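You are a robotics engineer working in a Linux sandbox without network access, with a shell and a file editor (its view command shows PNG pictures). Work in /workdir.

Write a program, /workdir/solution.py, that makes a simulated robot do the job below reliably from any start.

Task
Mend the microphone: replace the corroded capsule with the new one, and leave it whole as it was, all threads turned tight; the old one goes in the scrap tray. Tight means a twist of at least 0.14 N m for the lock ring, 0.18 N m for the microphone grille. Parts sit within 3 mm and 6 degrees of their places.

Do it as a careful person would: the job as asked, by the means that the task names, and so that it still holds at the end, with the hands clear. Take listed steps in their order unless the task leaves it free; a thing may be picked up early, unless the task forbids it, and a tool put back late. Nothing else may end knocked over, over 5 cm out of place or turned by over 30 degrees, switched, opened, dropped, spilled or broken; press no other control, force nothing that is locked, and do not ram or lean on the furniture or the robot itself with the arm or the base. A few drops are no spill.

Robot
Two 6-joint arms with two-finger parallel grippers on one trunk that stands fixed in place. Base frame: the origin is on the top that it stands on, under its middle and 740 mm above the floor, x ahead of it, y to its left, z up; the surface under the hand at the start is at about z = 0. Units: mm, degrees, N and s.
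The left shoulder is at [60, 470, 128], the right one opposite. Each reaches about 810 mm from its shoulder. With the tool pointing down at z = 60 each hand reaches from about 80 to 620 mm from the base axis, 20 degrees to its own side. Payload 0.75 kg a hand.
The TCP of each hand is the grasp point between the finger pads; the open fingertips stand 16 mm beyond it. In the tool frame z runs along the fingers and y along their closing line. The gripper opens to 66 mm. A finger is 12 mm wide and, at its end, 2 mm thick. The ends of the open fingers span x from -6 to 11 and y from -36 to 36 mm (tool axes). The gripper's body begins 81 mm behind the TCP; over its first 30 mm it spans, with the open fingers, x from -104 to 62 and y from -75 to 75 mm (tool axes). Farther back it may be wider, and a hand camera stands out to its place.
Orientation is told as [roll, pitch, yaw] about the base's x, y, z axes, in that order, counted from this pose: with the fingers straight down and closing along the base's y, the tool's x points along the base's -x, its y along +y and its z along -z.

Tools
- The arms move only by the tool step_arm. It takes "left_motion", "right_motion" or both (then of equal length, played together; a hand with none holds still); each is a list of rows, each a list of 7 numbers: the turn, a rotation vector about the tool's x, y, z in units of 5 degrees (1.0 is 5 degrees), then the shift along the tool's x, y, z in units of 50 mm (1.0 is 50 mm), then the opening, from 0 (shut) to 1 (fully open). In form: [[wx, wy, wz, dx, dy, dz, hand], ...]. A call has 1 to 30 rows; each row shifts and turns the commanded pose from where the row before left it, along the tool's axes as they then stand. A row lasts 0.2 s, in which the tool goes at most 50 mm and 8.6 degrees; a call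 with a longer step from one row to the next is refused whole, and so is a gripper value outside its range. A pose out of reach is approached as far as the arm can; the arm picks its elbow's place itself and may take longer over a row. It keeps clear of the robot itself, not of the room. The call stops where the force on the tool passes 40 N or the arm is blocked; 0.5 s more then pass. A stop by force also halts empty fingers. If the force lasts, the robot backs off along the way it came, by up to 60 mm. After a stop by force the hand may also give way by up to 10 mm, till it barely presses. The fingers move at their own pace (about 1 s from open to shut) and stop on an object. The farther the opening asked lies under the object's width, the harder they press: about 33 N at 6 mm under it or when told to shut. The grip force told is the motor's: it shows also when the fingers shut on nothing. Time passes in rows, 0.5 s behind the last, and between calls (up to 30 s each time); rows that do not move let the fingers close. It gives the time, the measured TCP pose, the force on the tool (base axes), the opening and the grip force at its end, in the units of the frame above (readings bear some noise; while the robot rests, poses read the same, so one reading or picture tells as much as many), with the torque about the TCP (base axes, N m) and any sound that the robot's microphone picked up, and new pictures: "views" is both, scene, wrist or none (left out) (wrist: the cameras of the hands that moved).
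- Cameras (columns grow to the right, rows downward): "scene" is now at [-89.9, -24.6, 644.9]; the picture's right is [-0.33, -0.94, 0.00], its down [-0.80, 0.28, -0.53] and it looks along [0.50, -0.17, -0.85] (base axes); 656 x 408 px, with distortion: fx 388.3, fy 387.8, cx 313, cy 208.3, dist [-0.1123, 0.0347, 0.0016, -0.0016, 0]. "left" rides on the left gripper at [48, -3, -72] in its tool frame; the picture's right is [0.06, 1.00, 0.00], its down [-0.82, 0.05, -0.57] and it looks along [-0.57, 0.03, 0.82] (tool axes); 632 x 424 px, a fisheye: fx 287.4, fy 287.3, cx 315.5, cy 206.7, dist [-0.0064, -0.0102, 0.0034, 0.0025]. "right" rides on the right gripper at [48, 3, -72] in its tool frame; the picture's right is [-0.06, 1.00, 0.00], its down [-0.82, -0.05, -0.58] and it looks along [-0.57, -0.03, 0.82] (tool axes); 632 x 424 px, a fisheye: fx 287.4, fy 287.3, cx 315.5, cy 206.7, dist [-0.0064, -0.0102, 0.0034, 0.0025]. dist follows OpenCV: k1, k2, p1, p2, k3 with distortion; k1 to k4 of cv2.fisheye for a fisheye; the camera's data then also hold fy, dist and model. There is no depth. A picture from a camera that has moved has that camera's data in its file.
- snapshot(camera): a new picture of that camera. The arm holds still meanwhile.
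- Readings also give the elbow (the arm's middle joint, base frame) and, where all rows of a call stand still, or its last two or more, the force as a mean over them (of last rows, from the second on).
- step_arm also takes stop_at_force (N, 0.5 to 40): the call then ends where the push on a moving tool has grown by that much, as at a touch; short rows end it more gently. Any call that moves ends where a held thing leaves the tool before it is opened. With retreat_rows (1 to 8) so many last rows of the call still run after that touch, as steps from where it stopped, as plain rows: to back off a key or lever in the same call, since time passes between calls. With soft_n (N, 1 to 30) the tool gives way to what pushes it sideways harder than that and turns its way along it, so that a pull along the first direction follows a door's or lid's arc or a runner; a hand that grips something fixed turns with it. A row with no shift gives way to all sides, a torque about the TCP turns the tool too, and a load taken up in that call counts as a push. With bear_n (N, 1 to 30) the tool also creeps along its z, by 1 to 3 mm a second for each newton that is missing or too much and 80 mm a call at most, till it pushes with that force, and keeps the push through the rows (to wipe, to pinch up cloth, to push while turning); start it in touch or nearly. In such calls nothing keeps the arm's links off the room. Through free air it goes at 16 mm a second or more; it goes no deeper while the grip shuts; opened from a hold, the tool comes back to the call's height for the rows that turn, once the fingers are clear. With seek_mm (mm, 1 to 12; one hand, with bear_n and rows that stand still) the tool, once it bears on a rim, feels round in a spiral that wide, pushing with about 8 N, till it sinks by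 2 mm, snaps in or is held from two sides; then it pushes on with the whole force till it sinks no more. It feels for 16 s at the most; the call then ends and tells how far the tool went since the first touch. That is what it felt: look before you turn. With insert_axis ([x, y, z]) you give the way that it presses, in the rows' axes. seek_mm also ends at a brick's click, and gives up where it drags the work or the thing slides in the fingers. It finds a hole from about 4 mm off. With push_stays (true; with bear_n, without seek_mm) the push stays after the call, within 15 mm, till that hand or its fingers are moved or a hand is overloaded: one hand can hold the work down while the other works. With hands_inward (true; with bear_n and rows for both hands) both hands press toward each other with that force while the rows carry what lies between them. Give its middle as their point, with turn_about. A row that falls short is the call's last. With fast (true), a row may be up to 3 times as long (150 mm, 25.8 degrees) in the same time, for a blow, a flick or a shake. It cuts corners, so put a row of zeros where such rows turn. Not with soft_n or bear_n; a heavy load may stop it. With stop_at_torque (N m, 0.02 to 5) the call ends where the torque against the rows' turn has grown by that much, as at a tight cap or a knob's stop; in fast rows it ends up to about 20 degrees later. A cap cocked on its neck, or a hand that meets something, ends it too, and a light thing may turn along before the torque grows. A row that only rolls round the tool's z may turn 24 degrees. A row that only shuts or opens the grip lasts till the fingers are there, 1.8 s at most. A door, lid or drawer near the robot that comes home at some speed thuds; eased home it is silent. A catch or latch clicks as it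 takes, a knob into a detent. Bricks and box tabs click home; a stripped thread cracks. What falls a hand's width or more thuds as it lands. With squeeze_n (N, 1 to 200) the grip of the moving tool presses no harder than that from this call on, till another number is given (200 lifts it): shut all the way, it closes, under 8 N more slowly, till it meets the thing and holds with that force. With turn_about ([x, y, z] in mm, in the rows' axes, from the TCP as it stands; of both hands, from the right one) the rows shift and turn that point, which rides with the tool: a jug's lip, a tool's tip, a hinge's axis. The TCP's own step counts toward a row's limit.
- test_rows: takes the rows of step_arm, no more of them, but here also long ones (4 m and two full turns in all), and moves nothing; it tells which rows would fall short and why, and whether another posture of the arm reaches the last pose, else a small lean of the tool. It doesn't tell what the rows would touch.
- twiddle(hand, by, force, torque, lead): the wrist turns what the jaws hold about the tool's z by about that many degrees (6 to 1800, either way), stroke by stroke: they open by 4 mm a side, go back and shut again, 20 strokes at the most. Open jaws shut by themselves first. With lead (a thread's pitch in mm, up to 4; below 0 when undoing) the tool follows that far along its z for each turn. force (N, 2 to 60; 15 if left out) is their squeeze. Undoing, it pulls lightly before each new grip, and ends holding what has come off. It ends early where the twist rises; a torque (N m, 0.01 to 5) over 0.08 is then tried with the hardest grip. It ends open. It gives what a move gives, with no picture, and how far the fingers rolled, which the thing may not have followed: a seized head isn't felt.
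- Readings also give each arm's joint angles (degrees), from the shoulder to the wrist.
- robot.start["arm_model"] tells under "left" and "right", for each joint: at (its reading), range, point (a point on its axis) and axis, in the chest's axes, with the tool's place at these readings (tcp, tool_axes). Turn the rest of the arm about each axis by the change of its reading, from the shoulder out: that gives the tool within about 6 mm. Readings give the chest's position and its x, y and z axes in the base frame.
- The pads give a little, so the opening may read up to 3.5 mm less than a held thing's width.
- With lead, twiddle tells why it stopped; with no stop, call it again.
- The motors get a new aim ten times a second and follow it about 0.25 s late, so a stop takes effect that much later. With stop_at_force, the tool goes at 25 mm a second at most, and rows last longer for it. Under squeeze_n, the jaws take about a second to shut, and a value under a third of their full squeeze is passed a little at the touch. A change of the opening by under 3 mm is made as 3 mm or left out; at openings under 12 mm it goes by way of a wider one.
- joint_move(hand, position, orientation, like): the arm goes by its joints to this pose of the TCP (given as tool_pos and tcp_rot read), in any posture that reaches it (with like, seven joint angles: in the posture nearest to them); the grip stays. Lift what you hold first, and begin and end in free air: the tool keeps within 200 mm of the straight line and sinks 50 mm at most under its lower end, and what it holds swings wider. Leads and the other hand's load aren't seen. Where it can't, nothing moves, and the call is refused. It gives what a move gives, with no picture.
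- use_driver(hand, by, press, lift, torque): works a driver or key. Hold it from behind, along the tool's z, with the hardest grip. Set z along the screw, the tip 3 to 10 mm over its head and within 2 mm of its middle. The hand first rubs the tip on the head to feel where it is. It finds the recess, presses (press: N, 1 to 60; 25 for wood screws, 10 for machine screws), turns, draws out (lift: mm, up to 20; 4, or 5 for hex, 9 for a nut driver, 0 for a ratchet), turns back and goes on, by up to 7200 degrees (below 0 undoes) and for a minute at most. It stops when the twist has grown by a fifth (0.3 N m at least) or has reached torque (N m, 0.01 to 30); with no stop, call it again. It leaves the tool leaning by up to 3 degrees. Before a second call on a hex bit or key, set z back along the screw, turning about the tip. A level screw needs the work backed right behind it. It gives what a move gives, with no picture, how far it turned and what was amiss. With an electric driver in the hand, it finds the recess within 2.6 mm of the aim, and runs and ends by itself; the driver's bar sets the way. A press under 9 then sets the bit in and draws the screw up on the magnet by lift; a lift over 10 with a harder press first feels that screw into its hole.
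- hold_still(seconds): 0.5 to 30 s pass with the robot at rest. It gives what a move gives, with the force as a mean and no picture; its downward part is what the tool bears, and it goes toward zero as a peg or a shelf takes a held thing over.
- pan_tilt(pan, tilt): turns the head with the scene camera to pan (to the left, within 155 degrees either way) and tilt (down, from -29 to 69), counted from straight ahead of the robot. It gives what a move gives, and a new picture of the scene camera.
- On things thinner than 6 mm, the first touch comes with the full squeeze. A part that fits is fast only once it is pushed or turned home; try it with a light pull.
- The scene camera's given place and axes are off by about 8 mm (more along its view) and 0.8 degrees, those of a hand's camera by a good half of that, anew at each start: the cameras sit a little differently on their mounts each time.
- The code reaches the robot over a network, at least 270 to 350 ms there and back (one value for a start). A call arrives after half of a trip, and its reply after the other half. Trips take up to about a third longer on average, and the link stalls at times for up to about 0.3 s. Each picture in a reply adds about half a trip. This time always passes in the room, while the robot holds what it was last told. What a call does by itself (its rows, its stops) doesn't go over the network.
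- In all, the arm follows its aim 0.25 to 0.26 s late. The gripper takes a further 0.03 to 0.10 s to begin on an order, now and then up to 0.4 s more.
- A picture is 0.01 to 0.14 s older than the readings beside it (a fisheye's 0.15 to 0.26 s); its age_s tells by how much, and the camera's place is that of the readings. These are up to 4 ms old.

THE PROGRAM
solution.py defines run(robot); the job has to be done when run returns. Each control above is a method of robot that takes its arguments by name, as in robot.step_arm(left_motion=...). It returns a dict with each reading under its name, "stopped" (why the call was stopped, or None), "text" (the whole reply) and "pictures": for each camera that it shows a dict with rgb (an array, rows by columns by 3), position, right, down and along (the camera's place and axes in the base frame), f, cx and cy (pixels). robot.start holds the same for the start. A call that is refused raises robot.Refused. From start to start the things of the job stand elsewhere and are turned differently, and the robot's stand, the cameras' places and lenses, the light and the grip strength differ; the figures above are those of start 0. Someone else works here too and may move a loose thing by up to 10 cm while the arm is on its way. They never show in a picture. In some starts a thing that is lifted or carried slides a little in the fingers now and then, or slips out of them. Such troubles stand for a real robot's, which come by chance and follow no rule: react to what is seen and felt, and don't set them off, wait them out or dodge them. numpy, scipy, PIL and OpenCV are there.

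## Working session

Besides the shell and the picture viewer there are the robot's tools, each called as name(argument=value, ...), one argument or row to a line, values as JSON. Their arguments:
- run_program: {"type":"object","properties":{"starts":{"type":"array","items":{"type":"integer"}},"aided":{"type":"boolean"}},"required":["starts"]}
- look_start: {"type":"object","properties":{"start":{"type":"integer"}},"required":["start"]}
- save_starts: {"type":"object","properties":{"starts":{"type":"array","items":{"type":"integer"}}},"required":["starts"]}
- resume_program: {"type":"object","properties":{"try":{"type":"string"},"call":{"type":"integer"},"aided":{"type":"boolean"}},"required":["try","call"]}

Start 0 reads:
time_s: 0.0
left_tool_pos: [330.7, 122.5, 277.4]
left_tcp_rot: [0.7, 0.6, -0.3]
left_wrist_force: [-0.2, -0.2, 0.6]
left_ft_torque: [0.02, 0.0, -0.01]
left_width: 66.1
left_grip_force: 0.1
left_joint angles: [52.0, 19.5, 0.0, 53.8, 0.1, 107.7, 51.7]
left_elbow: [156.1, 346.9, 391.0]
right_tool_pos: [305.3, -176.8, 279.1]
right_tcp_rot: [-0.6, 0.5, 0.2]
right_wrist_force: [-0.3, 0.3, 0.4]
right_ft_torque: [-0.02, 0.03, -0.03]
right_width: 66.1
right_grip_force: 0.0
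right_joint angles: [50.1, 6.1, 0.0, 72.6, 0.0, 102.1, 49.8]
right_elbow: [118.0, -400.0, 420.2]
chest position: [0.1, 0.0, 128.0]
chest axes: [[1.0, -0.0002, 0.0], [0.0002, 1.0, 0.0], [0.0, 0.0, 1.0]]
head pan, tilt: [-19.3, 58.2]
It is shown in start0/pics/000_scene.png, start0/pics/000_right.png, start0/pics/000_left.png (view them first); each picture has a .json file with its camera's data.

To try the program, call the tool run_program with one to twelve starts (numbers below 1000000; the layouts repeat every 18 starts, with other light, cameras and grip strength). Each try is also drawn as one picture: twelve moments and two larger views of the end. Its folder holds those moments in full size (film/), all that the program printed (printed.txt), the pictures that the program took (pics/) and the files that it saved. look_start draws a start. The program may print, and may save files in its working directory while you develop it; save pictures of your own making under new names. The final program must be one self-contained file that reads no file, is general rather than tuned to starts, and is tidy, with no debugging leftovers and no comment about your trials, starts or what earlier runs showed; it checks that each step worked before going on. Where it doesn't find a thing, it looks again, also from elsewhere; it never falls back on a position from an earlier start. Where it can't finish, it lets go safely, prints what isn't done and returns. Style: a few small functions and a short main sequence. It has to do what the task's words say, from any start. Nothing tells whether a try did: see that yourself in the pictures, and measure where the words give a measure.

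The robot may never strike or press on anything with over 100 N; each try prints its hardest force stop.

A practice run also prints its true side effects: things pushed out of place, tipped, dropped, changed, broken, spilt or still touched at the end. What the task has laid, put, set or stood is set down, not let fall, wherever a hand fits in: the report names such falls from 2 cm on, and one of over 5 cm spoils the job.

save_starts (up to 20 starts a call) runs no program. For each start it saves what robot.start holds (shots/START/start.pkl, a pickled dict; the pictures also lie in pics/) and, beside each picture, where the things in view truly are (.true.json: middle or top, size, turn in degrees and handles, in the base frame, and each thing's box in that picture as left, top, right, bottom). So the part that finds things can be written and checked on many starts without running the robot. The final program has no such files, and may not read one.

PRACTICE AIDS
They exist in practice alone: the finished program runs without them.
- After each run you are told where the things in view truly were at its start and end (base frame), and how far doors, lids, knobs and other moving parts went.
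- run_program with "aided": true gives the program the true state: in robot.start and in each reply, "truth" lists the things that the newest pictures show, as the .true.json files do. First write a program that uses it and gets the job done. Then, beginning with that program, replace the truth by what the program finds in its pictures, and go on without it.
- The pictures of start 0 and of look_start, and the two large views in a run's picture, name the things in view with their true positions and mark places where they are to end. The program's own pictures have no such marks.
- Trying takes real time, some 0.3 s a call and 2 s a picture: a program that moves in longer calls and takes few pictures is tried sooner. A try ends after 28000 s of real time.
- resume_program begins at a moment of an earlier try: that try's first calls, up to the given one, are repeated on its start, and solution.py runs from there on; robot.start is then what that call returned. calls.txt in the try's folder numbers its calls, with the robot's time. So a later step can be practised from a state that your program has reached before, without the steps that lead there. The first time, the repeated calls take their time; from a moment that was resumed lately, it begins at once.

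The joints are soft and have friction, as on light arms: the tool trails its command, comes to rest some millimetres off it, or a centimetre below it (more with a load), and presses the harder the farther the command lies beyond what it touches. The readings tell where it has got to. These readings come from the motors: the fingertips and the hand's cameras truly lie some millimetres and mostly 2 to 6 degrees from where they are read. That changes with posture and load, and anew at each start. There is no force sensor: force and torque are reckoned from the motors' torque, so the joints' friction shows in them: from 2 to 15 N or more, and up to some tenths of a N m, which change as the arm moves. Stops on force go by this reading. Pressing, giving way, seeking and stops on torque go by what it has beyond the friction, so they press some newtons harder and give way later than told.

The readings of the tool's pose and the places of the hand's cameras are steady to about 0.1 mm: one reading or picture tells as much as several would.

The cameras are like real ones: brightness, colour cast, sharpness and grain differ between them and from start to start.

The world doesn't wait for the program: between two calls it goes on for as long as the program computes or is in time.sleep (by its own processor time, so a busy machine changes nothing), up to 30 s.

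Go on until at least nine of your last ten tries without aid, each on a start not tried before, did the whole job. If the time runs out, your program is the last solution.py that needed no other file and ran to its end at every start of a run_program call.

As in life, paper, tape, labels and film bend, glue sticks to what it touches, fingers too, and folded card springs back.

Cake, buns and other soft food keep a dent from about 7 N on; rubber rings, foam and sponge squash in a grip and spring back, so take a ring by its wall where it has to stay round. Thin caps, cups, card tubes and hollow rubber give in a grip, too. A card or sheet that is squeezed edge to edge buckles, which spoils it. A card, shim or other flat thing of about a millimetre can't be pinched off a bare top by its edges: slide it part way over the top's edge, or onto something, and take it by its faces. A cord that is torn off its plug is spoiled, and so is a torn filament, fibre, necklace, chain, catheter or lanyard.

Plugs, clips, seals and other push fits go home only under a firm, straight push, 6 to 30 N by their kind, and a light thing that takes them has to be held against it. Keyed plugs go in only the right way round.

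```bash
cd /workdir; ls -laR . | head -50; cat start0/pics/*.json; nproc; free -g
```

```text
.:
total 16
drwxr-xr-x  4 agent agent 4096 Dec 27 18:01 .
drwxr-xr-x 22 root  root  4096 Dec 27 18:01 ..
drwxr-xr-x  2 agent agent 4096 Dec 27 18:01 pics
drwxr-xr-x  3 agent agent 4096 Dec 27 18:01 start0

./pics:
total 8
drwxr-xr-x 2 agent agent 4096 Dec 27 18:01 .
drwxr-xr-x 4 agent agent 4096 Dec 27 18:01 ..

./start0:
total 12
drwxr-xr-x 3 agent agent 4096 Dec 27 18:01 .
drwxr-xr-x 4 agent agent 4096 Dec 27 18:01 ..
drwxr-xr-x 2 agent agent 4096 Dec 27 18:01 pics

./start0/pics:
total 1144
drwxr-xr-x 2 agent agent   4096 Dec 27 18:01 .
drwxr-xr-x 3 agent agent   4096 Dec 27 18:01 ..
-rw-r--r-- 1 agent agent    271 Jan  1  1970 000_left.json
-rw-r--r-- 1 agent agent 348398 Jan  1  1970 000_left.png
-rw-r--r-- 1 agent agent    274 Jan  1  1970 000_right.json
-rw-r--r-- 1 agent agent 378934 Jan  1  1970 000_right.png
-rw-r--r-- 1 agent agent    275 Jan  1  1970 000_scene.json
-rw-r--r-- 1 agent agent 417605 Jan  1  1970 000_scene.png
{"position": [284.9, 118.7, 349.5], "right": [-0.053, 0.9986, 0.0112], "down": [0.8234, 0.0373, 0.5663], "along": [0.5649, 0.0393, -0.8241], "f": 287.4, "cx": 315.5, "cy": 206.7, "fy": 287.3, "dist": [-0.0064, -0.0102, 0.0034, 0.0025], "model": "fisheye", "age_s": 0.235}{"position": [258.3, -173.0, 350.7], "right": [0.0566, 0.9984, -0.013], "down": [0.8216, -0.0391, 0.5687], "along": [0.5672, -0.0429, -0.8225], "f": 287.4, "cx": 315.5, "cy": 206.7, "fy": 287.3, "dist": [-0.0064, -0.0102, 0.0034, 0.0025], "model": "fisheye", "age_s": 0.226}{"position": [-89.9, -24.6, 644.9], "right": [-0.3312, -0.9436, 0.0], "down": [-0.8016, 0.2813, -0.5275], "along": [0.4977, -0.1747, -0.8495], "f": 388.3, "cx": 313.0, "cy": 208.3, "fy": 387.8, "dist": [-0.1123,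 0.0347, 0.0016, -0.0016, 0], "model": "radial", "age_s": 0.043}2
               total        used        free      shared  buff/cache   available
Mem:               3           0           3           0           0           3
Swap:              0           0           0
```

View /workdir/start0/pics/000_scene.png

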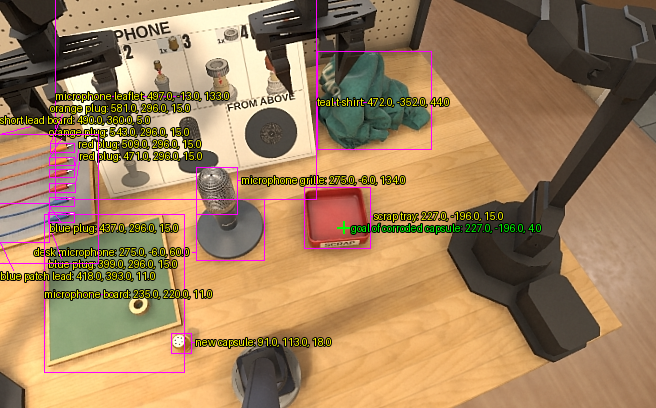

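View /workdir/start0/pics/000_right.png

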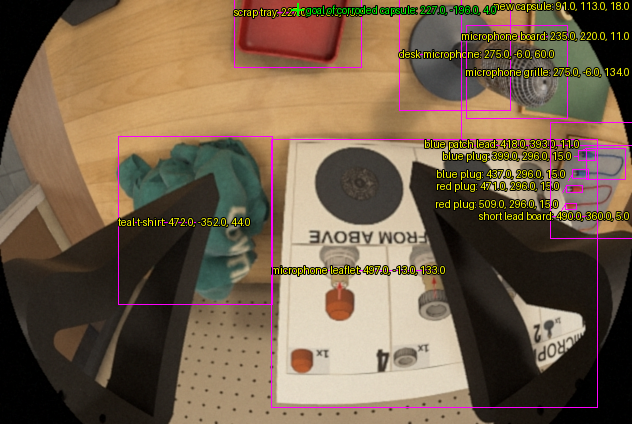

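View /workdir/start0/pics/000_left.png

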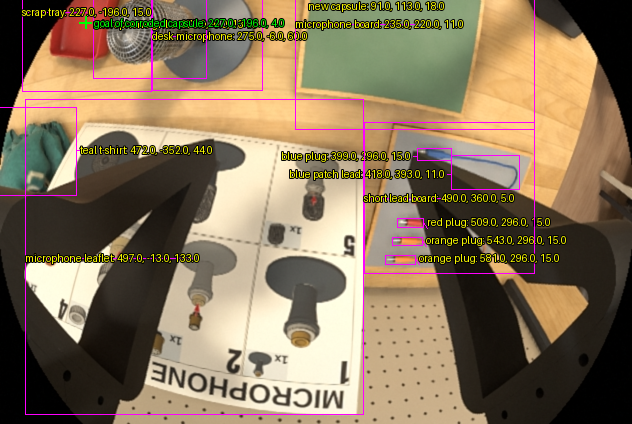

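save_starts(
  starts=[0,1,2,3,4,5,6,7,8,9,10,11,12,13,14,15,16,17],
)

```text
shots/0: start.pkl, pics/000_scene.true.json, pics/000_right.true.json, pics/000_left.true.json
shots/1: start.pkl, pics/000_scene.true.json, pics/000_right.true.json, pics/000_left.true.json
shots/2: start.pkl, pics/000_scene.true.json, pics/000_right.true.json, pics/000_left.true.json
shots/3: start.pkl, pics/000_scene.true.json, pics/000_right.true.json, pics/000_left.true.json
shots/4: start.pkl, pics/000_scene.true.json, pics/000_right.true.json, pics/000_left.true.json
shots/5: start.pkl, pics/000_scene.true.json, pics/000_right.true.json, pics/000_left.true.json
shots/6: start.pkl, pics/000_scene.true.json, pics/000_right.true.json, pics/000_left.true.json
shots/7: start.pkl, pics/000_scene.true.json, pics/000_right.true.json, pics/000_left.true.json
shots/8: start.pkl, pics/000_scene.true.json, pics/000_right.true.json, pics/000_left.true.json
shots/9: start.pkl, pics/000_scene.true.json, pics/000_right.true.json, pics/000_left.true.json
shots/10: start.pkl, pics/000_scene.true.json, pics/000_right.true.json, pics/000_left.true.json
shots/11: start.pkl, pics/000_scene.true.json, pics/000_right.true.json, pics/000_left.true.json
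shots/12: start.pkl, pics/000_scene.true.json, pics/000_right.true.json, pics/000_left.true.json
shots/13: start.pkl, pics/000_scene.true.json, pics/000_right.true.json, pics/000_left.true.json
shots/14: start.pkl, pics/000_scene.true.json, pics/000_right.true.json, pics/000_left.true.json
shots/15: start.pkl, pics/000_scene.true.json, pics/000_right.true.json, pics/000_left.true.json
shots/16: start.pkl, pics/000_scene.true.json, pics/000_right.true.json, pics/000_left.true.json
shots/17: start.pkl, pics/000_scene.true.json, pics/000_right.true.json, pics/000_left.true.json
```

```bash
cd /workdir; ls -R shots/0; cat shots/0/pics/000_scene.true.json; echo; python3 -c "
import pickle
s=pickle.load(open('shots/0/start.pkl','rb'))
for k,v in s.items():
    if k=='pictures':
        for c,p in v.items():
            print(c,{a:(b if a!='rgb' else b.shape) for a,b in p.items()})
    else: print(k,repr(v))
"; python3 -V; python3 -c "import cv2,scipy,numpy;print(cv2.__version__,scipy.__version__,numpy.__version__)"; pip list 2>/dev/null
```

```text
shots/0:
pics
start.pkl

shots/0/pics:
000_left.json
000_left.png
000_left.true.json
000_right.json
000_right.png
000_right.true.json
000_scene.json
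000_scene.png
000_scene.true.json
{"time_s": 0.0, "things": [{"name": "desk microphone", "centre": [275.0, -6.0, 60.0], "size": [124.0, 124.0, 120.0], "yaw": -74.0, "tilt": 0, "foot_top_z": [0.0, 120.0], "box": [196, 199, 264, 260]}, {"name": "new capsule", "centre": [91.0, 113.0, 18.0], "size": [26.0, 26.0, 36.0], "yaw": -179.0, "tilt": 0, "foot_top_z": [0.0, 36.0], "box": [171, 333, 191, 353]}, {"name": "microphone grille", "centre": [275.0, -6.0, 134.0], "size": [52.0, 52.0, 68.0], "yaw": -74.0, "tilt": 0, "foot_top_z": [100.0, 168.0], "box": [196, 167, 237, 214]}, {"name": "scrap tray", "top": [227.0, -196.0, 4.0], "size": [104.0, 104.0], "yaw": -104.0}, {"name": "scrap tray", "centre": [227.0, -196.0, 15.0], "size": [110.0, 110.0, 30.0], "yaw": -104.0, "tilt": 0, "foot_top_z": [0.0, 30.0], "box": [304, 187, 370, 248]}, {"name": "microphone leaflet", "centre": [497.0, -13.0, 133.0], "size": [420.0, 193.0, 265.0], "yaw": -95.0, "tilt": 0, "foot_top_z": [0.0, 265.0], "box": [55, -2, 316, 199]}, {"name": "microphone board", "centre": [235.0, 220.0, 11.0], "size": [220.0, 220.0, 22.0], "yaw": -90.0, "tilt": 0, "foot_top_z": [0.0, 22.0], "box": [44, 214, 184, 372]}, {"name": "blue plug", "centre": [399.0, 296.0, 15.0], "size": [11.0, 11.0, 50.0], "yaw": 49.0, "tilt": 90, "foot_top_z": [9.0, 20.0], "box": [48, 212, 74, 222]}, {"name": "blue plug", "centre": [437.0, 296.0, 15.0], "size": [11.0, 11.0, 50.0], "yaw": 42.0, "tilt": 90, "foot_top_z": [9.0, 20.0], "box": [49, 197, 74, 206]}, {"name": "teal t-shirt", "centre": [472.0, -352.0, 44.0], "corners": [[556.0, -453.0, 2.0], [535.0, -277.0, 61.0], [382.0, -281.0, 3.0], [407.0, -500.0, 7.0]], "top_z": 144.0, "own_corners": [[378.0, -360.0, 4.0], [482.0, -334.0, 2.0], [391.0, -481.0, 12.0], [403.0, -293.0, 1.0]], "lies_open":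 0.12, "neck": [582.0, -384.0, 4.0], "box": [317, 51, 431, 149]}, {"name": "red plug", "centre": [471.0, 296.0, 15.0], "size": [11.0, 11.0, 50.0], "yaw": 42.0, "tilt": 90, "foot_top_z": [9.0, 20.0], "box": [49, 183, 75, 192]}, {"name": "red plug", "centre": [509.0, 296.0, 15.0], "size": [11.0, 11.0, 50.0], "yaw": 76.0, "tilt": 90, "foot_top_z": [9.0, 20.0], "box": [49, 169, 74, 177]}, {"name": "orange plug", "centre": [543.0, 296.0, 15.0], "size": [11.0, 11.0, 50.0], "yaw": 54.0, "tilt": 90, "foot_top_z": [9.0, 20.0], "box": [49, 157, 74, 165]}, {"name": "blue patch lead", "centre": [418.0, 393.0, 11.0], "corners": [[437.0, 319.0, 14.0], [434.0, 452.0, 11.0], [402.0, 453.0, 11.0], [399.0, 319.0, 14.0]], "top_z": 14.0, "box": [-23, 203, 49, 242]}, {"name": "short lead board", "centre": [490.0, 360.0, 5.0], "size": [250.0, 240.0, 9.0], "yaw": -90.0, "tilt": 0, "foot_top_z": [0.0, 9.0], "box": [-37, 134, 98, 263]}, {"name": "orange plug", "centre": [581.0, 296.0, 15.0], "size": [11.0, 11.0, 50.0], "yaw": 153.0, "tilt": 90, "foot_top_z": [9.0, 20.0], "box": [50, 143, 74, 152]}]}
stopped None
text 'time_s: 0.0\nleft_tool_pos: [330.7, 122.5, 277.4]\nleft_tcp_rot: [0.7, 0.6, -0.3]\nleft_wrist_force: [-0.2, -0.2, 0.6]\nleft_ft_torque: [0.02, 0.0, -0.01]\nleft_width: 66.1\nleft_grip_force: 0.1\nleft_joint angles: [52.0, 19.5, 0.0, 53.8, 0.1, 107.7, 51.7]\nleft_elbow: [156.1, 346.9, 391.0]\nright_tool_pos: [305.3, -176.8, 279.1]\nright_tcp_rot: [-0.6, 0.5, 0.2]\nright_wrist_force: [-0.3, 0.3, 0.4]\nright_ft_torque: [-0.02, 0.03, -0.03]\nright_width: 66.1\nright_grip_force: 0.0\nright_joint angles: [50.1, 6.1, 0.0, 72.6, 0.0, 102.1, 49.8]\nright_elbow: [118.0, -400.0, 420.2]\nchest position: [0.1, 0.0, 128.0]\nchest axes: [[1.0, -0.0002, 0.0], [0.0002, 1.0, 0.0], [0.0, 0.0, 1.0]]\nhead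 pan, tilt: [-19.3, 58.2]'
time_s 0.0
left_tool_pos [330.7, 122.5, 277.4]
left_tcp_rot [0.7, 0.6, -0.3]
left_wrist_force [-0.2, -0.2, 0.6]
left_ft_torque [0.02, 0.0, -0.01]
left_width 66.1
left_grip_force 0.1
left_joint angles [52.0, 19.5, 0.0, 53.8, 0.1, 107.7, 51.7]
left_elbow [156.1, 346.9, 391.0]
right_tool_pos [305.3, -176.8, 279.1]
right_tcp_rot [-0.6, 0.5, 0.2]
right_wrist_force [-0.3, 0.3, 0.4]
right_ft_torque [-0.02, 0.03, -0.03]
right_width 66.1
right_grip_force 0.0
right_joint angles [50.1, 6.1, 0.0, 72.6, 0.0, 102.1, 49.8]
right_elbow [118.0, -400.0, 420.2]
chest position [0.1, 0.0, 128.0]
chest axes [[1.0, -0.0002, 0.0], [0.0002, 1.0, 0.0], [0.0, 0.0, 1.0]]
head pan, tilt [-19.3, 58.2]
scene {'position': array([-89.9, -24.6, 644.9]), 'right': array([-0.3312, -0.9436,  0.    ]), 'down': array([-0.8016,  0.2813, -0.5275]), 'along': array([ 0.4977, -0.1747, -0.8495]), 'f': 388.3, 'cx': 313.0, 'cy': 208.3, 'fy': 387.8, 'dist': array([-0.1123,  0.0347,  0.0016, -0.0016,  0.    ]), 'model': 'radial', 'age_s': 0.043, 'rgb': (408, 656, 3)}
right {'position': array([ 258.3, -173. ,  350.7]), 'right': array([ 0.0566,  0.9984, -0.013 ]), 'down': array([ 0.8216, -0.0391,  0.5687]), 'along': array([ 0.5672, -0.0429, -0.8225]), 'f': 287.4, 'cx': 315.5, 'cy': 206.7, 'fy': 287.3, 'dist': array([-0.0064, -0.0102,  0.0034,  0.0025]), 'model': 'fisheye', 'age_s': 0.226, 'rgb': (424, 632, 3)}
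left {'position': array([284.9, 118.7, 349.5]), 'right': array([-0.053 ,  0.9986,  0.0112]), 'down': array([0.8234, 0.0373, 0.5663]), 'along': array([ 0.5649,  0.0393, -0.8241]), 'f': 287.4, 'cx': 315.5, 'cy': 206.7, 'fy': 287.3, 'dist': array([-0.0064, -0.0102,  0.0034,  0.0025]), 'model': 'fisheye', 'age_s': 0.235, 'rgb': (424, 632, 3)}
arm_model {'left': {'at': [52.04, 19.49, 0.0, 53.81, 0.12, 107.67, 51.69], 'range': [[-175.0, 175.0], [-104.0, 70.0], [0.0, 0.0], [2.0, 178.0], [-175.0, 175.0], [-105.0, 126.0], [-175.0, 175.0]], 'point': [[60.0, 470.0, -48.0], [60.0, 470.0, 0.0], [60.0, 470.0, 0.0], [156.1, 346.8, 263.0], [273.9, 195.8, 320.4], [332.9, 120.3, 349.2], [331.6, 121.5, 244.4]], 'axis': [[0.0, 0.0, -1.0], [0.7884, 0.6151, 0.0], [0.0, 0.0, 0.0], [0.7884, 0.6151, 0.0], [-0.5892, 0.7552, -0.2873], [0.7888, 0.6146, -0.002], [0.0121, -0.0122, 0.9999]], 'slides': [False, False, False, False, False, False, False], 'tcp': [330.5, 122.7, 149.4], 'tool_axes': [[-0.9999, 0.0059, 0.0113], [0.006, 0.9999, 0.0122], [-0.0113, 0.0122, -0.9999]]}, 'right': {'at': [50.05, 6.09, 0.0, 72.61, -0.01, 102.12, 49.78], 'range': [[-175.0, 175.0], [-104.0, 70.0], [0.0, 0.0], [2.0, 178.0], [-175.0, 175.0], [-105.0, 126.0], [-175.0, 175.0]], 'point': [[60.0, -470.0, -48.0], [60.0, -470.0, 0.0], [60.0, -470.0, 0.0], [118.5, -400.2, 292.0], [244.4, -249.8, 331.2], [307.4, -174.6, 350.8], [306.4, -175.8, 246.0]], 'axis': [[0.0, 0.0, 1.0], [-0.7666, 0.6421, 0.0], [0.0, 0.0, 0.0], [-0.7666, 0.6421, 0.0], [0.6296, 0.7518, 0.1959], [-0.7666, 0.6421, -0.0002], [-0.009, -0.0111, -0.9999]], 'slides': [False, False, False, False, False, False, False], 'tcp': [305.6, -176.9, 151.1], 'tool_axes': [[-1.0, -0.0039, 0.0083], [-0.004, 0.9999, -0.0111], [-0.0082, -0.0111, -0.9999]]}}
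Python 3.13.15
4.12.0 1.16.1 2.3.5
```

```bash
cd /workdir; python3 -c "
import json,pickle
for i in range(18):
    seen={}
    for c in ['scene','left','right']:
        for t in json.load(open(f'shots/{i}/pics/000_{c}.true.json'))['things']:
            if 'centre' in t: seen.setdefault((t['name'],tuple(t['centre'])),[t,[]])[1].append(c[0])
    s=pickle.load(open(f'shots/{i}/start.pkl','rb'))
    print('---',i,s['left_tool_pos'],s['right_tool_pos'],s['head pan, tilt'],s['pictures']['scene']['position'],s['chest position'])
    for (n,c),(t,cs) in seen.items():
        if 'micro' in n or 'caps' in n or 'scrap' in n or 'ring' in n or 'foam' in n: print('  ',n,c,t['size'],t['yaw'],t['tilt'],''.join(cs))
    print('     others:',sorted(set(n for (n,c) in seen if not('micro' in n or 'caps' in n or 'scrap' in n or 'ring' in n))))
"
python3 -c "
from PIL import Image
for k in range(3):
    im=Image.new('RGB',(656*2,408*3))
    for j in range(6):
        im.paste(Image.open(f'shots/{k*6+j}/pics/000_scene.png'),(656*(j%2),408*(j//2)))
    im.save(f'pics/sheet{k}.png')
"
```

```text
--- 0 [330.7, 122.5, 277.4] [305.3, -176.8, 279.1] [-19.3, 58.2] [-89.9 -24.6 644.9] [0.1, 0.0, 128.0]
   desk microphone (275.0, -6.0, 60.0) [124.0, 124.0, 120.0] -74.0 0 slr
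   new capsule (91.0, 113.0, 18.0) [26.0, 26.0, 36.0] -179.0 0 slr
   microphone grille (275.0, -6.0, 134.0) [52.0, 52.0, 68.0] -74.0 0 slr
   scrap tray (227.0, -196.0, 15.0) [110.0, 110.0, 30.0] -104.0 0 slr
   microphone leaflet (497.0, -13.0, 133.0) [420.0, 193.0, 265.0] -95.0 0 slr
   microphone board (235.0, 220.0, 11.0) [220.0, 220.0, 22.0] -90.0 0 slr
     others: ['blue patch lead', 'blue plug', 'orange plug', 'red plug', 'short lead board', 'teal t-shirt']
--- 1 [328.0, 259.9, 279.4] [281.0, -65.3, 277.3] [5.2, 62.2] [-91.3   6.2 639.8] [0.0, 0.1, 127.9]
   desk microphone (215.0, 49.0, 60.0) [124.0, 124.0, 120.0] -121.0 0 slr
   new capsule (139.0, 216.0, 18.0) [26.0, 26.0, 36.0] 160.0 0 slr
   microphone grille (215.0, 49.0, 134.0) [52.0, 52.0, 68.0] -121.0 0 slr
   microphone board (285.0, 270.0, 11.0) [220.0, 220.0, 22.0] -90.0 0 slr
   scrap tray (245.0, -137.0, 15.0) [110.0, 110.0, 30.0] -85.0 0 slr
   microphone leaflet (571.0, 39.0, 133.0) [420.0, 193.0, 265.0] -97.0 0 slr
     others: ['blue patch lead', 'blue plug', 'orange plug', 'red patch lead', 'red plug', 'short lead board', 'teal t-shirt']
--- 2 [271.3, 99.2, 278.0] [272.9, -94.7, 277.9] [3.4, 64.7] [-94.6   4.  636.8] [0.1, -0.0, 128.0]
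   desk microphone (176.0, 15.0, 60.0) [124.0, 124.0, 120.0] -108.0 0 slr
   new capsule (225.0, 170.0, 29.0) [26.0, 26.0, 36.0] -90.0 0 slr
   microphone grille (176.0, 15.0, 134.0) [52.0, 52.0, 68.0] -108.0 0 slr
   scrap tray (229.0, -184.0, 15.0) [110.0, 110.0, 30.0] -71.0 0 slr
   microphone board (285.0, 220.0, 11.0) [220.0, 220.0, 22.0] -90.0 0 slr
   microphone leaflet (571.0, -28.0, 133.0) [420.0, 193.0, 265.0] -95.0 0 slr
     others: ['blue patch lead', 'blue plug', 'red plug', 'teal t-shirt']
--- 3 [328.1, 258.7, 279.0] [285.1, -45.9, 277.0] [12.5, 66.4] [-98.4  13.6 634.9] [0.0, -0.0, 127.9]
   desk microphone (151.0, 39.0, 60.0) [124.0, 124.0, 120.0] -67.0 0 slr
   new capsule (90.0, 269.0, 13.0) [26.0, 26.0, 36.0] 51.0 96 slr
   microphone grille (151.0, 39.0, 134.0) [52.0, 52.0, 68.0] -67.0 0 slr
   microphone leaflet (493.0, 40.0, 133.0) [420.0, 193.0, 265.0] -81.0 0 slr
   microphone board (235.0, 270.0, 11.0) [220.0, 220.0, 22.0] -90.0 0 slr
   scrap tray (178.0, -137.0, 15.0) [110.0, 110.0, 30.0] -123.0 0 slr
     others: ['blue patch lead', 'blue plug', 'orange plug', 'red patch lead', 'red plug', 'short lead board']
--- 4 [397.1, 469.1, 296.0] [286.6, -207.5, 302.0] [7.5, 64.9] [-95.3   8.5 636.7] [0.1, -0.1, 128.2]
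   desk microphone (218.0, -63.0, 60.0) [124.0, 124.0, 120.0] -99.0 0 slr
   new capsule (123.0, 104.0, 12.0) [26.0, 26.0, 36.0] -102.0 96 slr
   microphone grille (218.0, -63.0, 134.0) [52.0, 52.0, 68.0] -99.0 0 slr
   scrap tray (223.0, -235.0, 15.0) [110.0, 110.0, 30.0] -98.0 0 slr
   microphone leaflet (556.0, -69.0, 133.0) [420.0, 193.0, 265.0] -80.0 0 slr
     others: ['blue patch lead', 'blue plug', 'orange patch lead', 'orange plug', 'red patch lead', 'red plug', 'short lead board', 'teal t-shirt']
--- 5 [271.8, 96.4, 278.3] [327.5, -132.8, 278.2] [11.4, 57.3] [-86.1  14.9 646. ] [0.0, -0.2, 128.1]
   desk microphone (171.0, -5.0, 60.0) [124.0, 124.0, 120.0] -60.0 0 slr
   new capsule (135.0, 172.0, 18.0) [26.0, 26.0, 36.0] -145.0 0 slr
   microphone grille (171.0, -5.0, 134.0) [52.0, 52.0, 68.0] -60.0 0 slr
   scrap tray (278.0, -196.0, 15.0) [110.0, 110.0, 30.0] -81.0 0 slr
   microphone board (285.0, 211.0, 11.0) [220.0, 220.0, 22.0] -89.0 0 slr
   microphone leaflet (544.0, -5.0, 133.0) [420.0, 193.0, 265.0] -90.0 0 slr
     others: ['blue patch lead', 'blue plug', 'red plug', 'teal t-shirt']
--- 6 [328.1, 129.8, 277.7] [304.9, -178.4, 311.6] [-17.0, 67.9] [-100.5  -18.1  630.3] [0.1, -0.0, 127.9]
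   desk microphone (300.0, -15.0, 60.0) [124.0, 124.0, 120.0] -76.0 0 slr
   new capsule (109.0, 209.0, 12.0) [26.0, 26.0, 36.0] 49.0 96 slr
   microphone grille (300.0, -15.0, 134.0) [52.0, 52.0, 68.0] -76.0 0 slr
   microphone board (262.0, 203.0, 11.0) [220.0, 220.0, 22.0] -97.0 0 slr
   scrap tray (190.0, -184.0, 15.0) [110.0, 110.0, 30.0] -91.0 0 slr
   microphone leaflet (582.0, -2.0, 133.0) [420.0, 193.0, 265.0] -85.0 0 slr
     others: ['blue patch lead', 'blue plug', 'orange plug', 'red patch lead', 'red plug', 'short lead board', 'teal t-shirt']
--- 7 [380.8, 403.3, 278.7] [300.7, -469.4, 325.0] [5.9, 66.4] [-97.2   6.6 635. ] [0.0, -0.0, 128.0]
   desk microphone (174.0, 61.0, 60.0) [124.0, 124.0, 120.0] -115.0 0 slr
   new capsule (155.0, 221.0, 18.0) [26.0, 26.0, 36.0] 115.0 0 slr
   microphone grille (174.0, 61.0, 134.0) [52.0, 52.0, 68.0] -115.0 0 slr
   microphone board (285.0, 270.0, 11.0) [220.0, 220.0, 22.0] -90.0 0 slr
     others: ['blue patch lead', 'blue plug', 'orange patch lead', 'orange plug', 'red patch lead', 'red plug', 'short lead board', 'teal t-shirt']
--- 8 [282.2, 60.2, 277.5] [305.3, -177.3, 278.4] [-3.1, 60.4] [-88.8  -3.8 641.9] [0.0, -0.0, 128.1]
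   desk microphone (288.0, -8.0, 60.0) [124.0, 124.0, 120.0] -115.0 0 slr
   new capsule (132.0, 38.0, 18.0) [26.0, 26.0, 36.0] -101.0 0 slr
   microphone grille (288.0, -8.0, 134.0) [52.0, 52.0, 68.0] -115.0 0 slr
   scrap tray (270.0, -186.0, 15.0) [110.0, 110.0, 30.0] -76.0 0 slr
   microphone board (277.0, 235.0, 11.0) [220.0, 220.0, 22.0] -83.0 0 slr
   microphone leaflet (532.0, -31.0, 133.0) [420.0, 193.0, 265.0] -96.0 0 slr
     others: ['blue plug', 'red plug', 'teal t-shirt']
--- 9 [397.0, 471.0, 297.7] [255.3, -384.5, 302.3] [-31.0, 68.8] [-108.8  -30.8  632.4] [0.0, -0.1, 128.1]
   desk microphone (152.0, -82.0, 60.0) [124.0, 124.0, 120.0] -86.0 0 slr
   new capsule (117.0, 33.0, 18.0) [26.0, 26.0, 36.0] -14.0 0 slr
   microphone grille (152.0, -82.0, 134.0) [52.0, 52.0, 68.0] -86.0 0 slr
   scrap tray (141.0, -234.0, 15.0) [110.0, 110.0, 30.0] -97.0 0 slr
     others: ['blue patch lead', 'blue plug', 'orange patch lead', 'orange plug', 'red patch lead', 'red plug', 'short lead board', 'teal t-shirt']
--- 10 [308.7, 171.9, 278.7] [281.0, -67.5, 277.6] [11.8, 53.6] [-82.   16.3 651. ] [-0.1, -0.0, 127.9]
   desk microphone (311.0, 53.0, 60.0) [124.0, 124.0, 120.0] -55.0 0 slr
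   new capsule (113.0, 211.0, 18.0) [26.0, 26.0, 36.0] -158.0 0 slr
   microphone grille (311.0, 53.0, 134.0) [52.0, 52.0, 68.0] -55.0 0 slr
   microphone board (235.0, 270.0, 11.0) [220.0, 220.0, 22.0] -90.0 0 slr
   scrap tray (161.0, -126.0, 15.0) [110.0, 110.0, 30.0] -86.0 0 slr
   microphone leaflet (534.0, 18.0, 133.0) [420.0, 193.0, 265.0] -86.0 0 slr
     others: ['blue patch lead', 'blue plug', 'orange plug', 'red plug', 'short lead board', 'teal t-shirt']
--- 11 [322.5, 144.6, 278.0] [329.2, -126.8, 277.8] [15.4, 61.2] [-92.2  18.7 641. ] [0.0, -0.3, 127.9]
   desk microphone (209.0, 9.0, 60.0) [124.0, 124.0, 120.0] -80.0 0 slr
   new capsule (195.0, 172.0, 29.0) [26.0, 26.0, 36.0] -92.0 0 slr
   microphone grille (209.0, 9.0, 134.0) [52.0, 52.0, 68.0] -80.0 0 slr
   scrap tray (242.0, -187.0, 15.0) [110.0, 110.0, 30.0] -87.0 0 slr
   microphone board (257.0, 220.0, 11.0) [220.0, 220.0, 22.0] -92.0 0 slr
   microphone leaflet (540.0, 3.0, 133.0) [420.0, 193.0, 265.0] -91.0 0 slr
     others: ['blue patch lead', 'blue plug', 'orange plug', 'red patch lead', 'red plug', 'short lead board', 'teal t-shirt']
--- 12 [315.5, 158.3, 278.4] [330.9, -123.9, 277.9] [10.0, 64.6] [-95.2  11.5 636.9] [-0.0, -0.0, 128.0]
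   desk microphone (180.0, 2.0, 60.0) [124.0, 124.0, 120.0] -73.0 0 slr
   new capsule (141.0, 154.0, 12.0) [26.0, 26.0, 36.0] 63.0 96 slr
   microphone grille (180.0, 2.0, 134.0) [52.0, 52.0, 68.0] -73.0 0 slr
   microphone board (285.0, 220.0, 11.0) [220.0, 220.0, 22.0] -90.0 0 slr
   scrap tray (266.0, -177.0, 15.0) [110.0, 110.0, 30.0] -75.0 0 slr
   microphone leaflet (552.0, 1.0, 133.0) [420.0, 193.0, 265.0] -93.0 0 slr
     others: ['blue patch lead', 'blue plug', 'orange plug', 'red patch lead', 'red plug', 'short lead board', 'teal t-shirt']
--- 13 [322.5, 143.5, 277.9] [302.5, -181.4, 278.5] [14.6, 57.6] [-87.5  18.9 645.5] [0.3, -0.0, 128.1]
   desk microphone (183.0, -13.0, 60.0) [124.0, 124.0, 120.0] -50.0 0 slr
   new capsule (77.0, 159.0, 18.0) [26.0, 26.0, 36.0] -49.0 0 slr
   microphone grille (183.0, -13.0, 134.0) [52.0, 52.0, 68.0] -50.0 0 slr
   microphone board (232.0, 211.0, 11.0) [220.0, 220.0, 22.0] -94.0 0 slr
   scrap tray (182.0, -187.0, 15.0) [110.0, 110.0, 30.0] -89.0 0 slr
   microphone leaflet (546.0, -25.0, 133.0) [420.0, 193.0, 265.0] -90.0 0 slr
     others: ['blue patch lead', 'blue plug', 'orange plug', 'red plug', 'short lead board', 'teal t-shirt']
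--- 14 [272.5, 95.6, 277.8] [311.1, -166.7, 278.5] [-12.3, 63.7] [-94.6 -14.2 638. ] [0.0, 0.1, 128.0]
   desk microphone (188.0, -26.0, 60.0) [124.0, 124.0, 120.0] -63.0 0 slr
   new capsule (225.0, 170.0, 29.0) [26.0, 26.0, 36.0] -90.0 0 slr
   microphone grille (188.0, -26.0, 134.0) [52.0, 52.0, 68.0] -63.0 0 slr
   scrap tray (212.0, -186.0, 15.0) [110.0, 110.0, 30.0] -94.0 0 slr
   microphone board (285.0, 220.0, 11.0) [220.0, 220.0, 22.0] -90.0 0 slr
   microphone leaflet (559.0, -6.0, 133.0) [420.0, 193.0, 265.0] -85.0 0 slr
     others: ['blue plug', 'red plug', 'teal t-shirt']
--- 15 [279.7, 72.2, 300.6] [308.7, -171.1, 278.8] [-3.7, 61.4] [-90.1  -4.5 640.8] [-0.1, -0.0, 127.9]
   desk microphone (197.0, -15.0, 60.0) [124.0, 124.0, 120.0] -115.0 0 slr
   new capsule (159.0, 154.0, 18.0) [26.0, 26.0, 36.0] 122.0 0 slr
   microphone grille (197.0, -15.0, 134.0) [52.0, 52.0, 68.0] -115.0 0 slr
   scrap tray (278.0, -184.0, 15.0) [110.0, 110.0, 30.0] -95.0 0 slr
   microphone board (285.0, 220.0, 11.0) [220.0, 220.0, 22.0] -90.0 0 slr
   microphone leaflet (553.0, -11.0, 133.0) [420.0, 193.0, 265.0] -88.0 0 slr
     others: ['blue plug', 'red plug', 'teal t-shirt']
--- 16 [314.6, 161.3, 278.7] [274.2, -90.4, 278.0] [-0.3, 62.6] [-9.160e+01 -3.000e-01  6.393e+02] [-0.1, -0.0, 128.1]
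   desk microphone (247.0, 35.0, 60.0) [124.0, 124.0, 120.0] -56.0 0 slr
   new capsule (102.0, 155.0, 18.0) [26.0, 26.0, 36.0] 80.0 0 slr
   microphone grille (247.0, 35.0, 134.0) [52.0, 52.0, 68.0] -56.0 0 slr
   microphone leaflet (473.0, 37.0, 133.0) [420.0, 193.0, 265.0] -86.0 0 slr
   scrap tray (228.0, -154.0, 15.0) [110.0, 110.0, 30.0] -88.0 0 slr
   microphone board (235.0, 270.0, 11.0) [220.0, 220.0, 22.0] -90.0 0 slr
     others: ['blue patch lead', 'blue plug', 'orange plug', 'red plug', 'short lead board', 'teal t-shirt']
--- 17 [264.5, 116.0, 311.9] [330.6, -123.4, 277.9] [-13.0, 63.2] [-94.1 -15.1 638.6] [0.2, 0.1, 127.9]
   desk microphone (198.0, -3.0, 60.0) [124.0, 124.0, 120.0] -107.0 0 slr
   new capsule (176.0, 147.0, 27.0) [26.0, 26.0, 36.0] 169.0 0 slr
   microphone grille (198.0, -3.0, 134.0) [52.0, 52.0, 68.0] -107.0 0 slr
   scrap tray (223.0, -185.0, 15.0) [110.0, 110.0, 30.0] -90.0 0 slr
   microphone leaflet (533.0, -8.0, 133.0) [420.0, 193.0, 265.0] -91.0 0 slr
   microphone board (280.0, 224.0, 11.0) [220.0, 220.0, 22.0] -88.0 0 slr
     others: ['blue plug', 'red plug', 'teal t-shirt']
```

View /workdir/pics/sheet0.png

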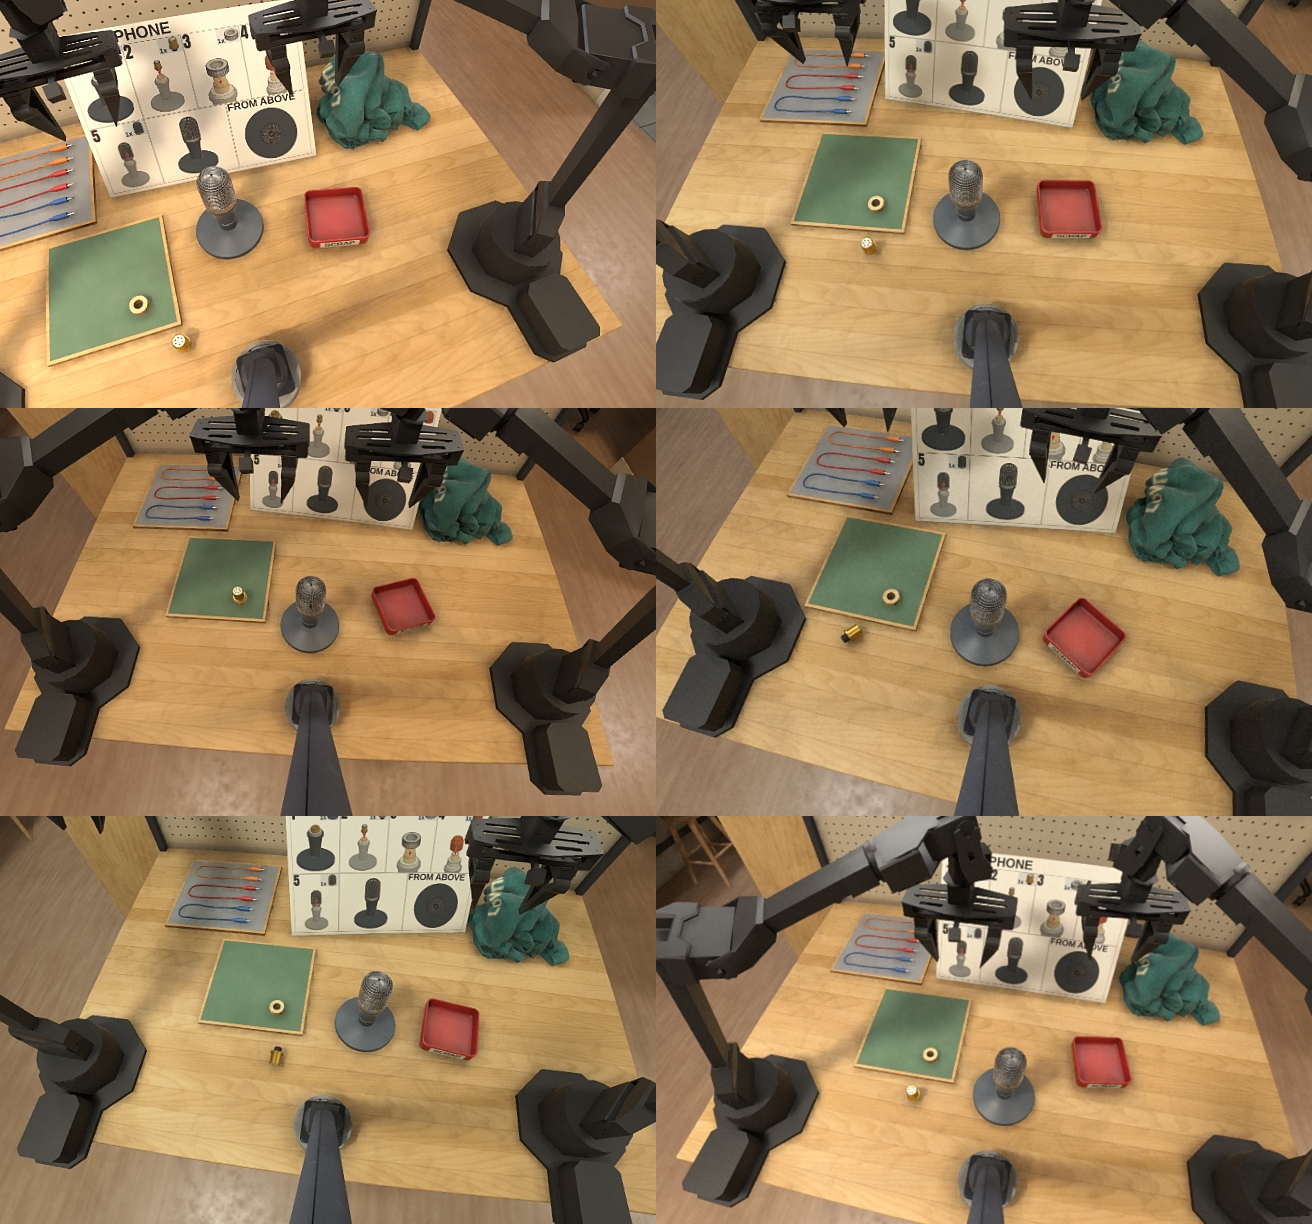

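View /workdir/pics/sheet1.png

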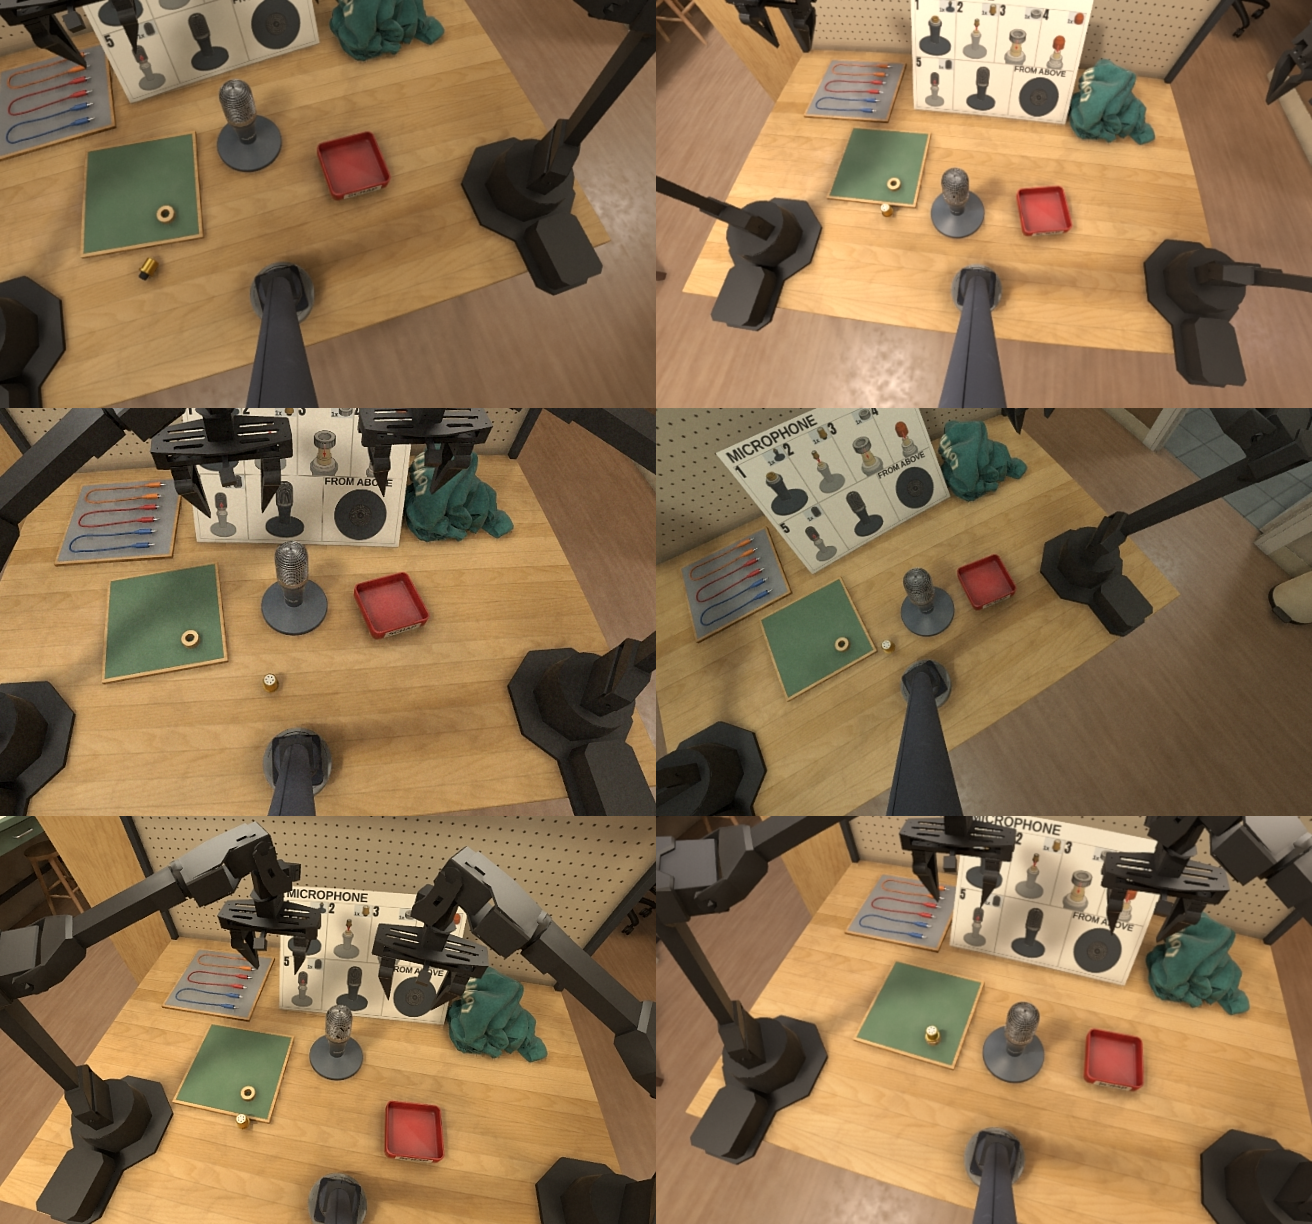

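View /workdir/pics/sheet2.png

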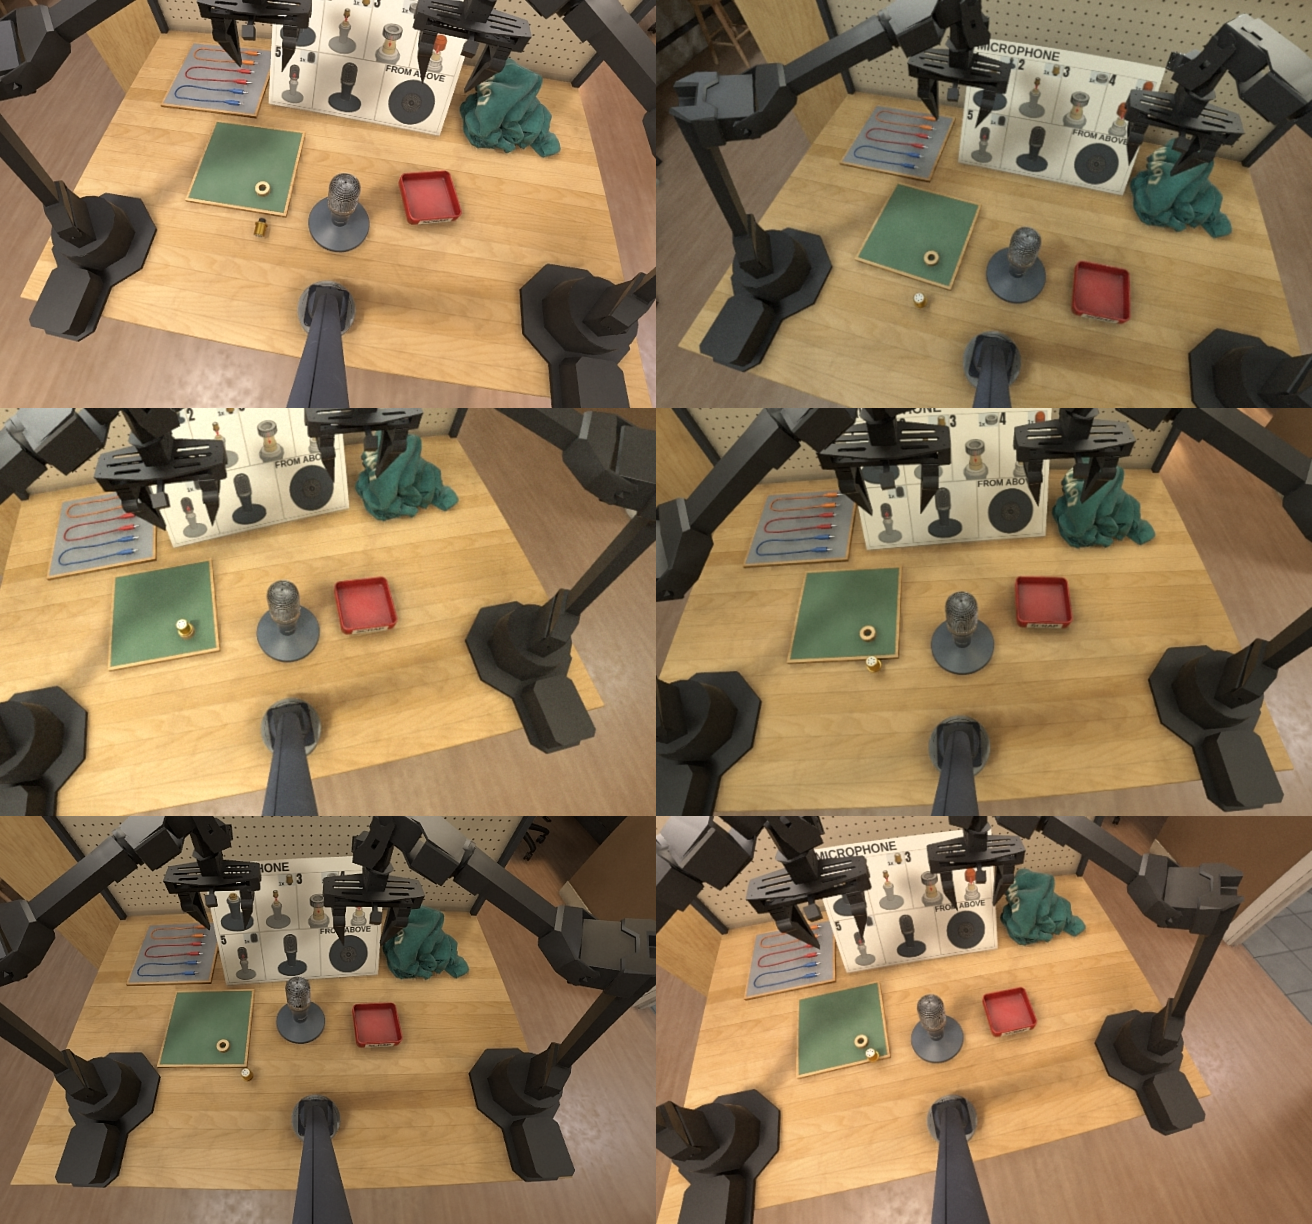

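```bash
cd /workdir; python3 -c "
from PIL import Image
im=Image.new('RGB',(1300,1300))
a=Image.open('shots/0/pics/000_left.png').rotate(180).crop((250,0,632,330)).resize((764,660),Image.LANCZOS)
b=Image.open('shots/0/pics/000_right.png').rotate(180).crop((100,0,370,330)).resize((540,660),Image.LANCZOS)
im.paste(a,(0,0));im.paste(b,(764,0))
c=Image.open('shots/9/pics/000_scene.png').crop((50,0,310,170)).resize((980,640),Image.LANCZOS)
im.paste(c,(0,660))
im.save('pics/leaf.png')
"
```

```text
(no output)
```

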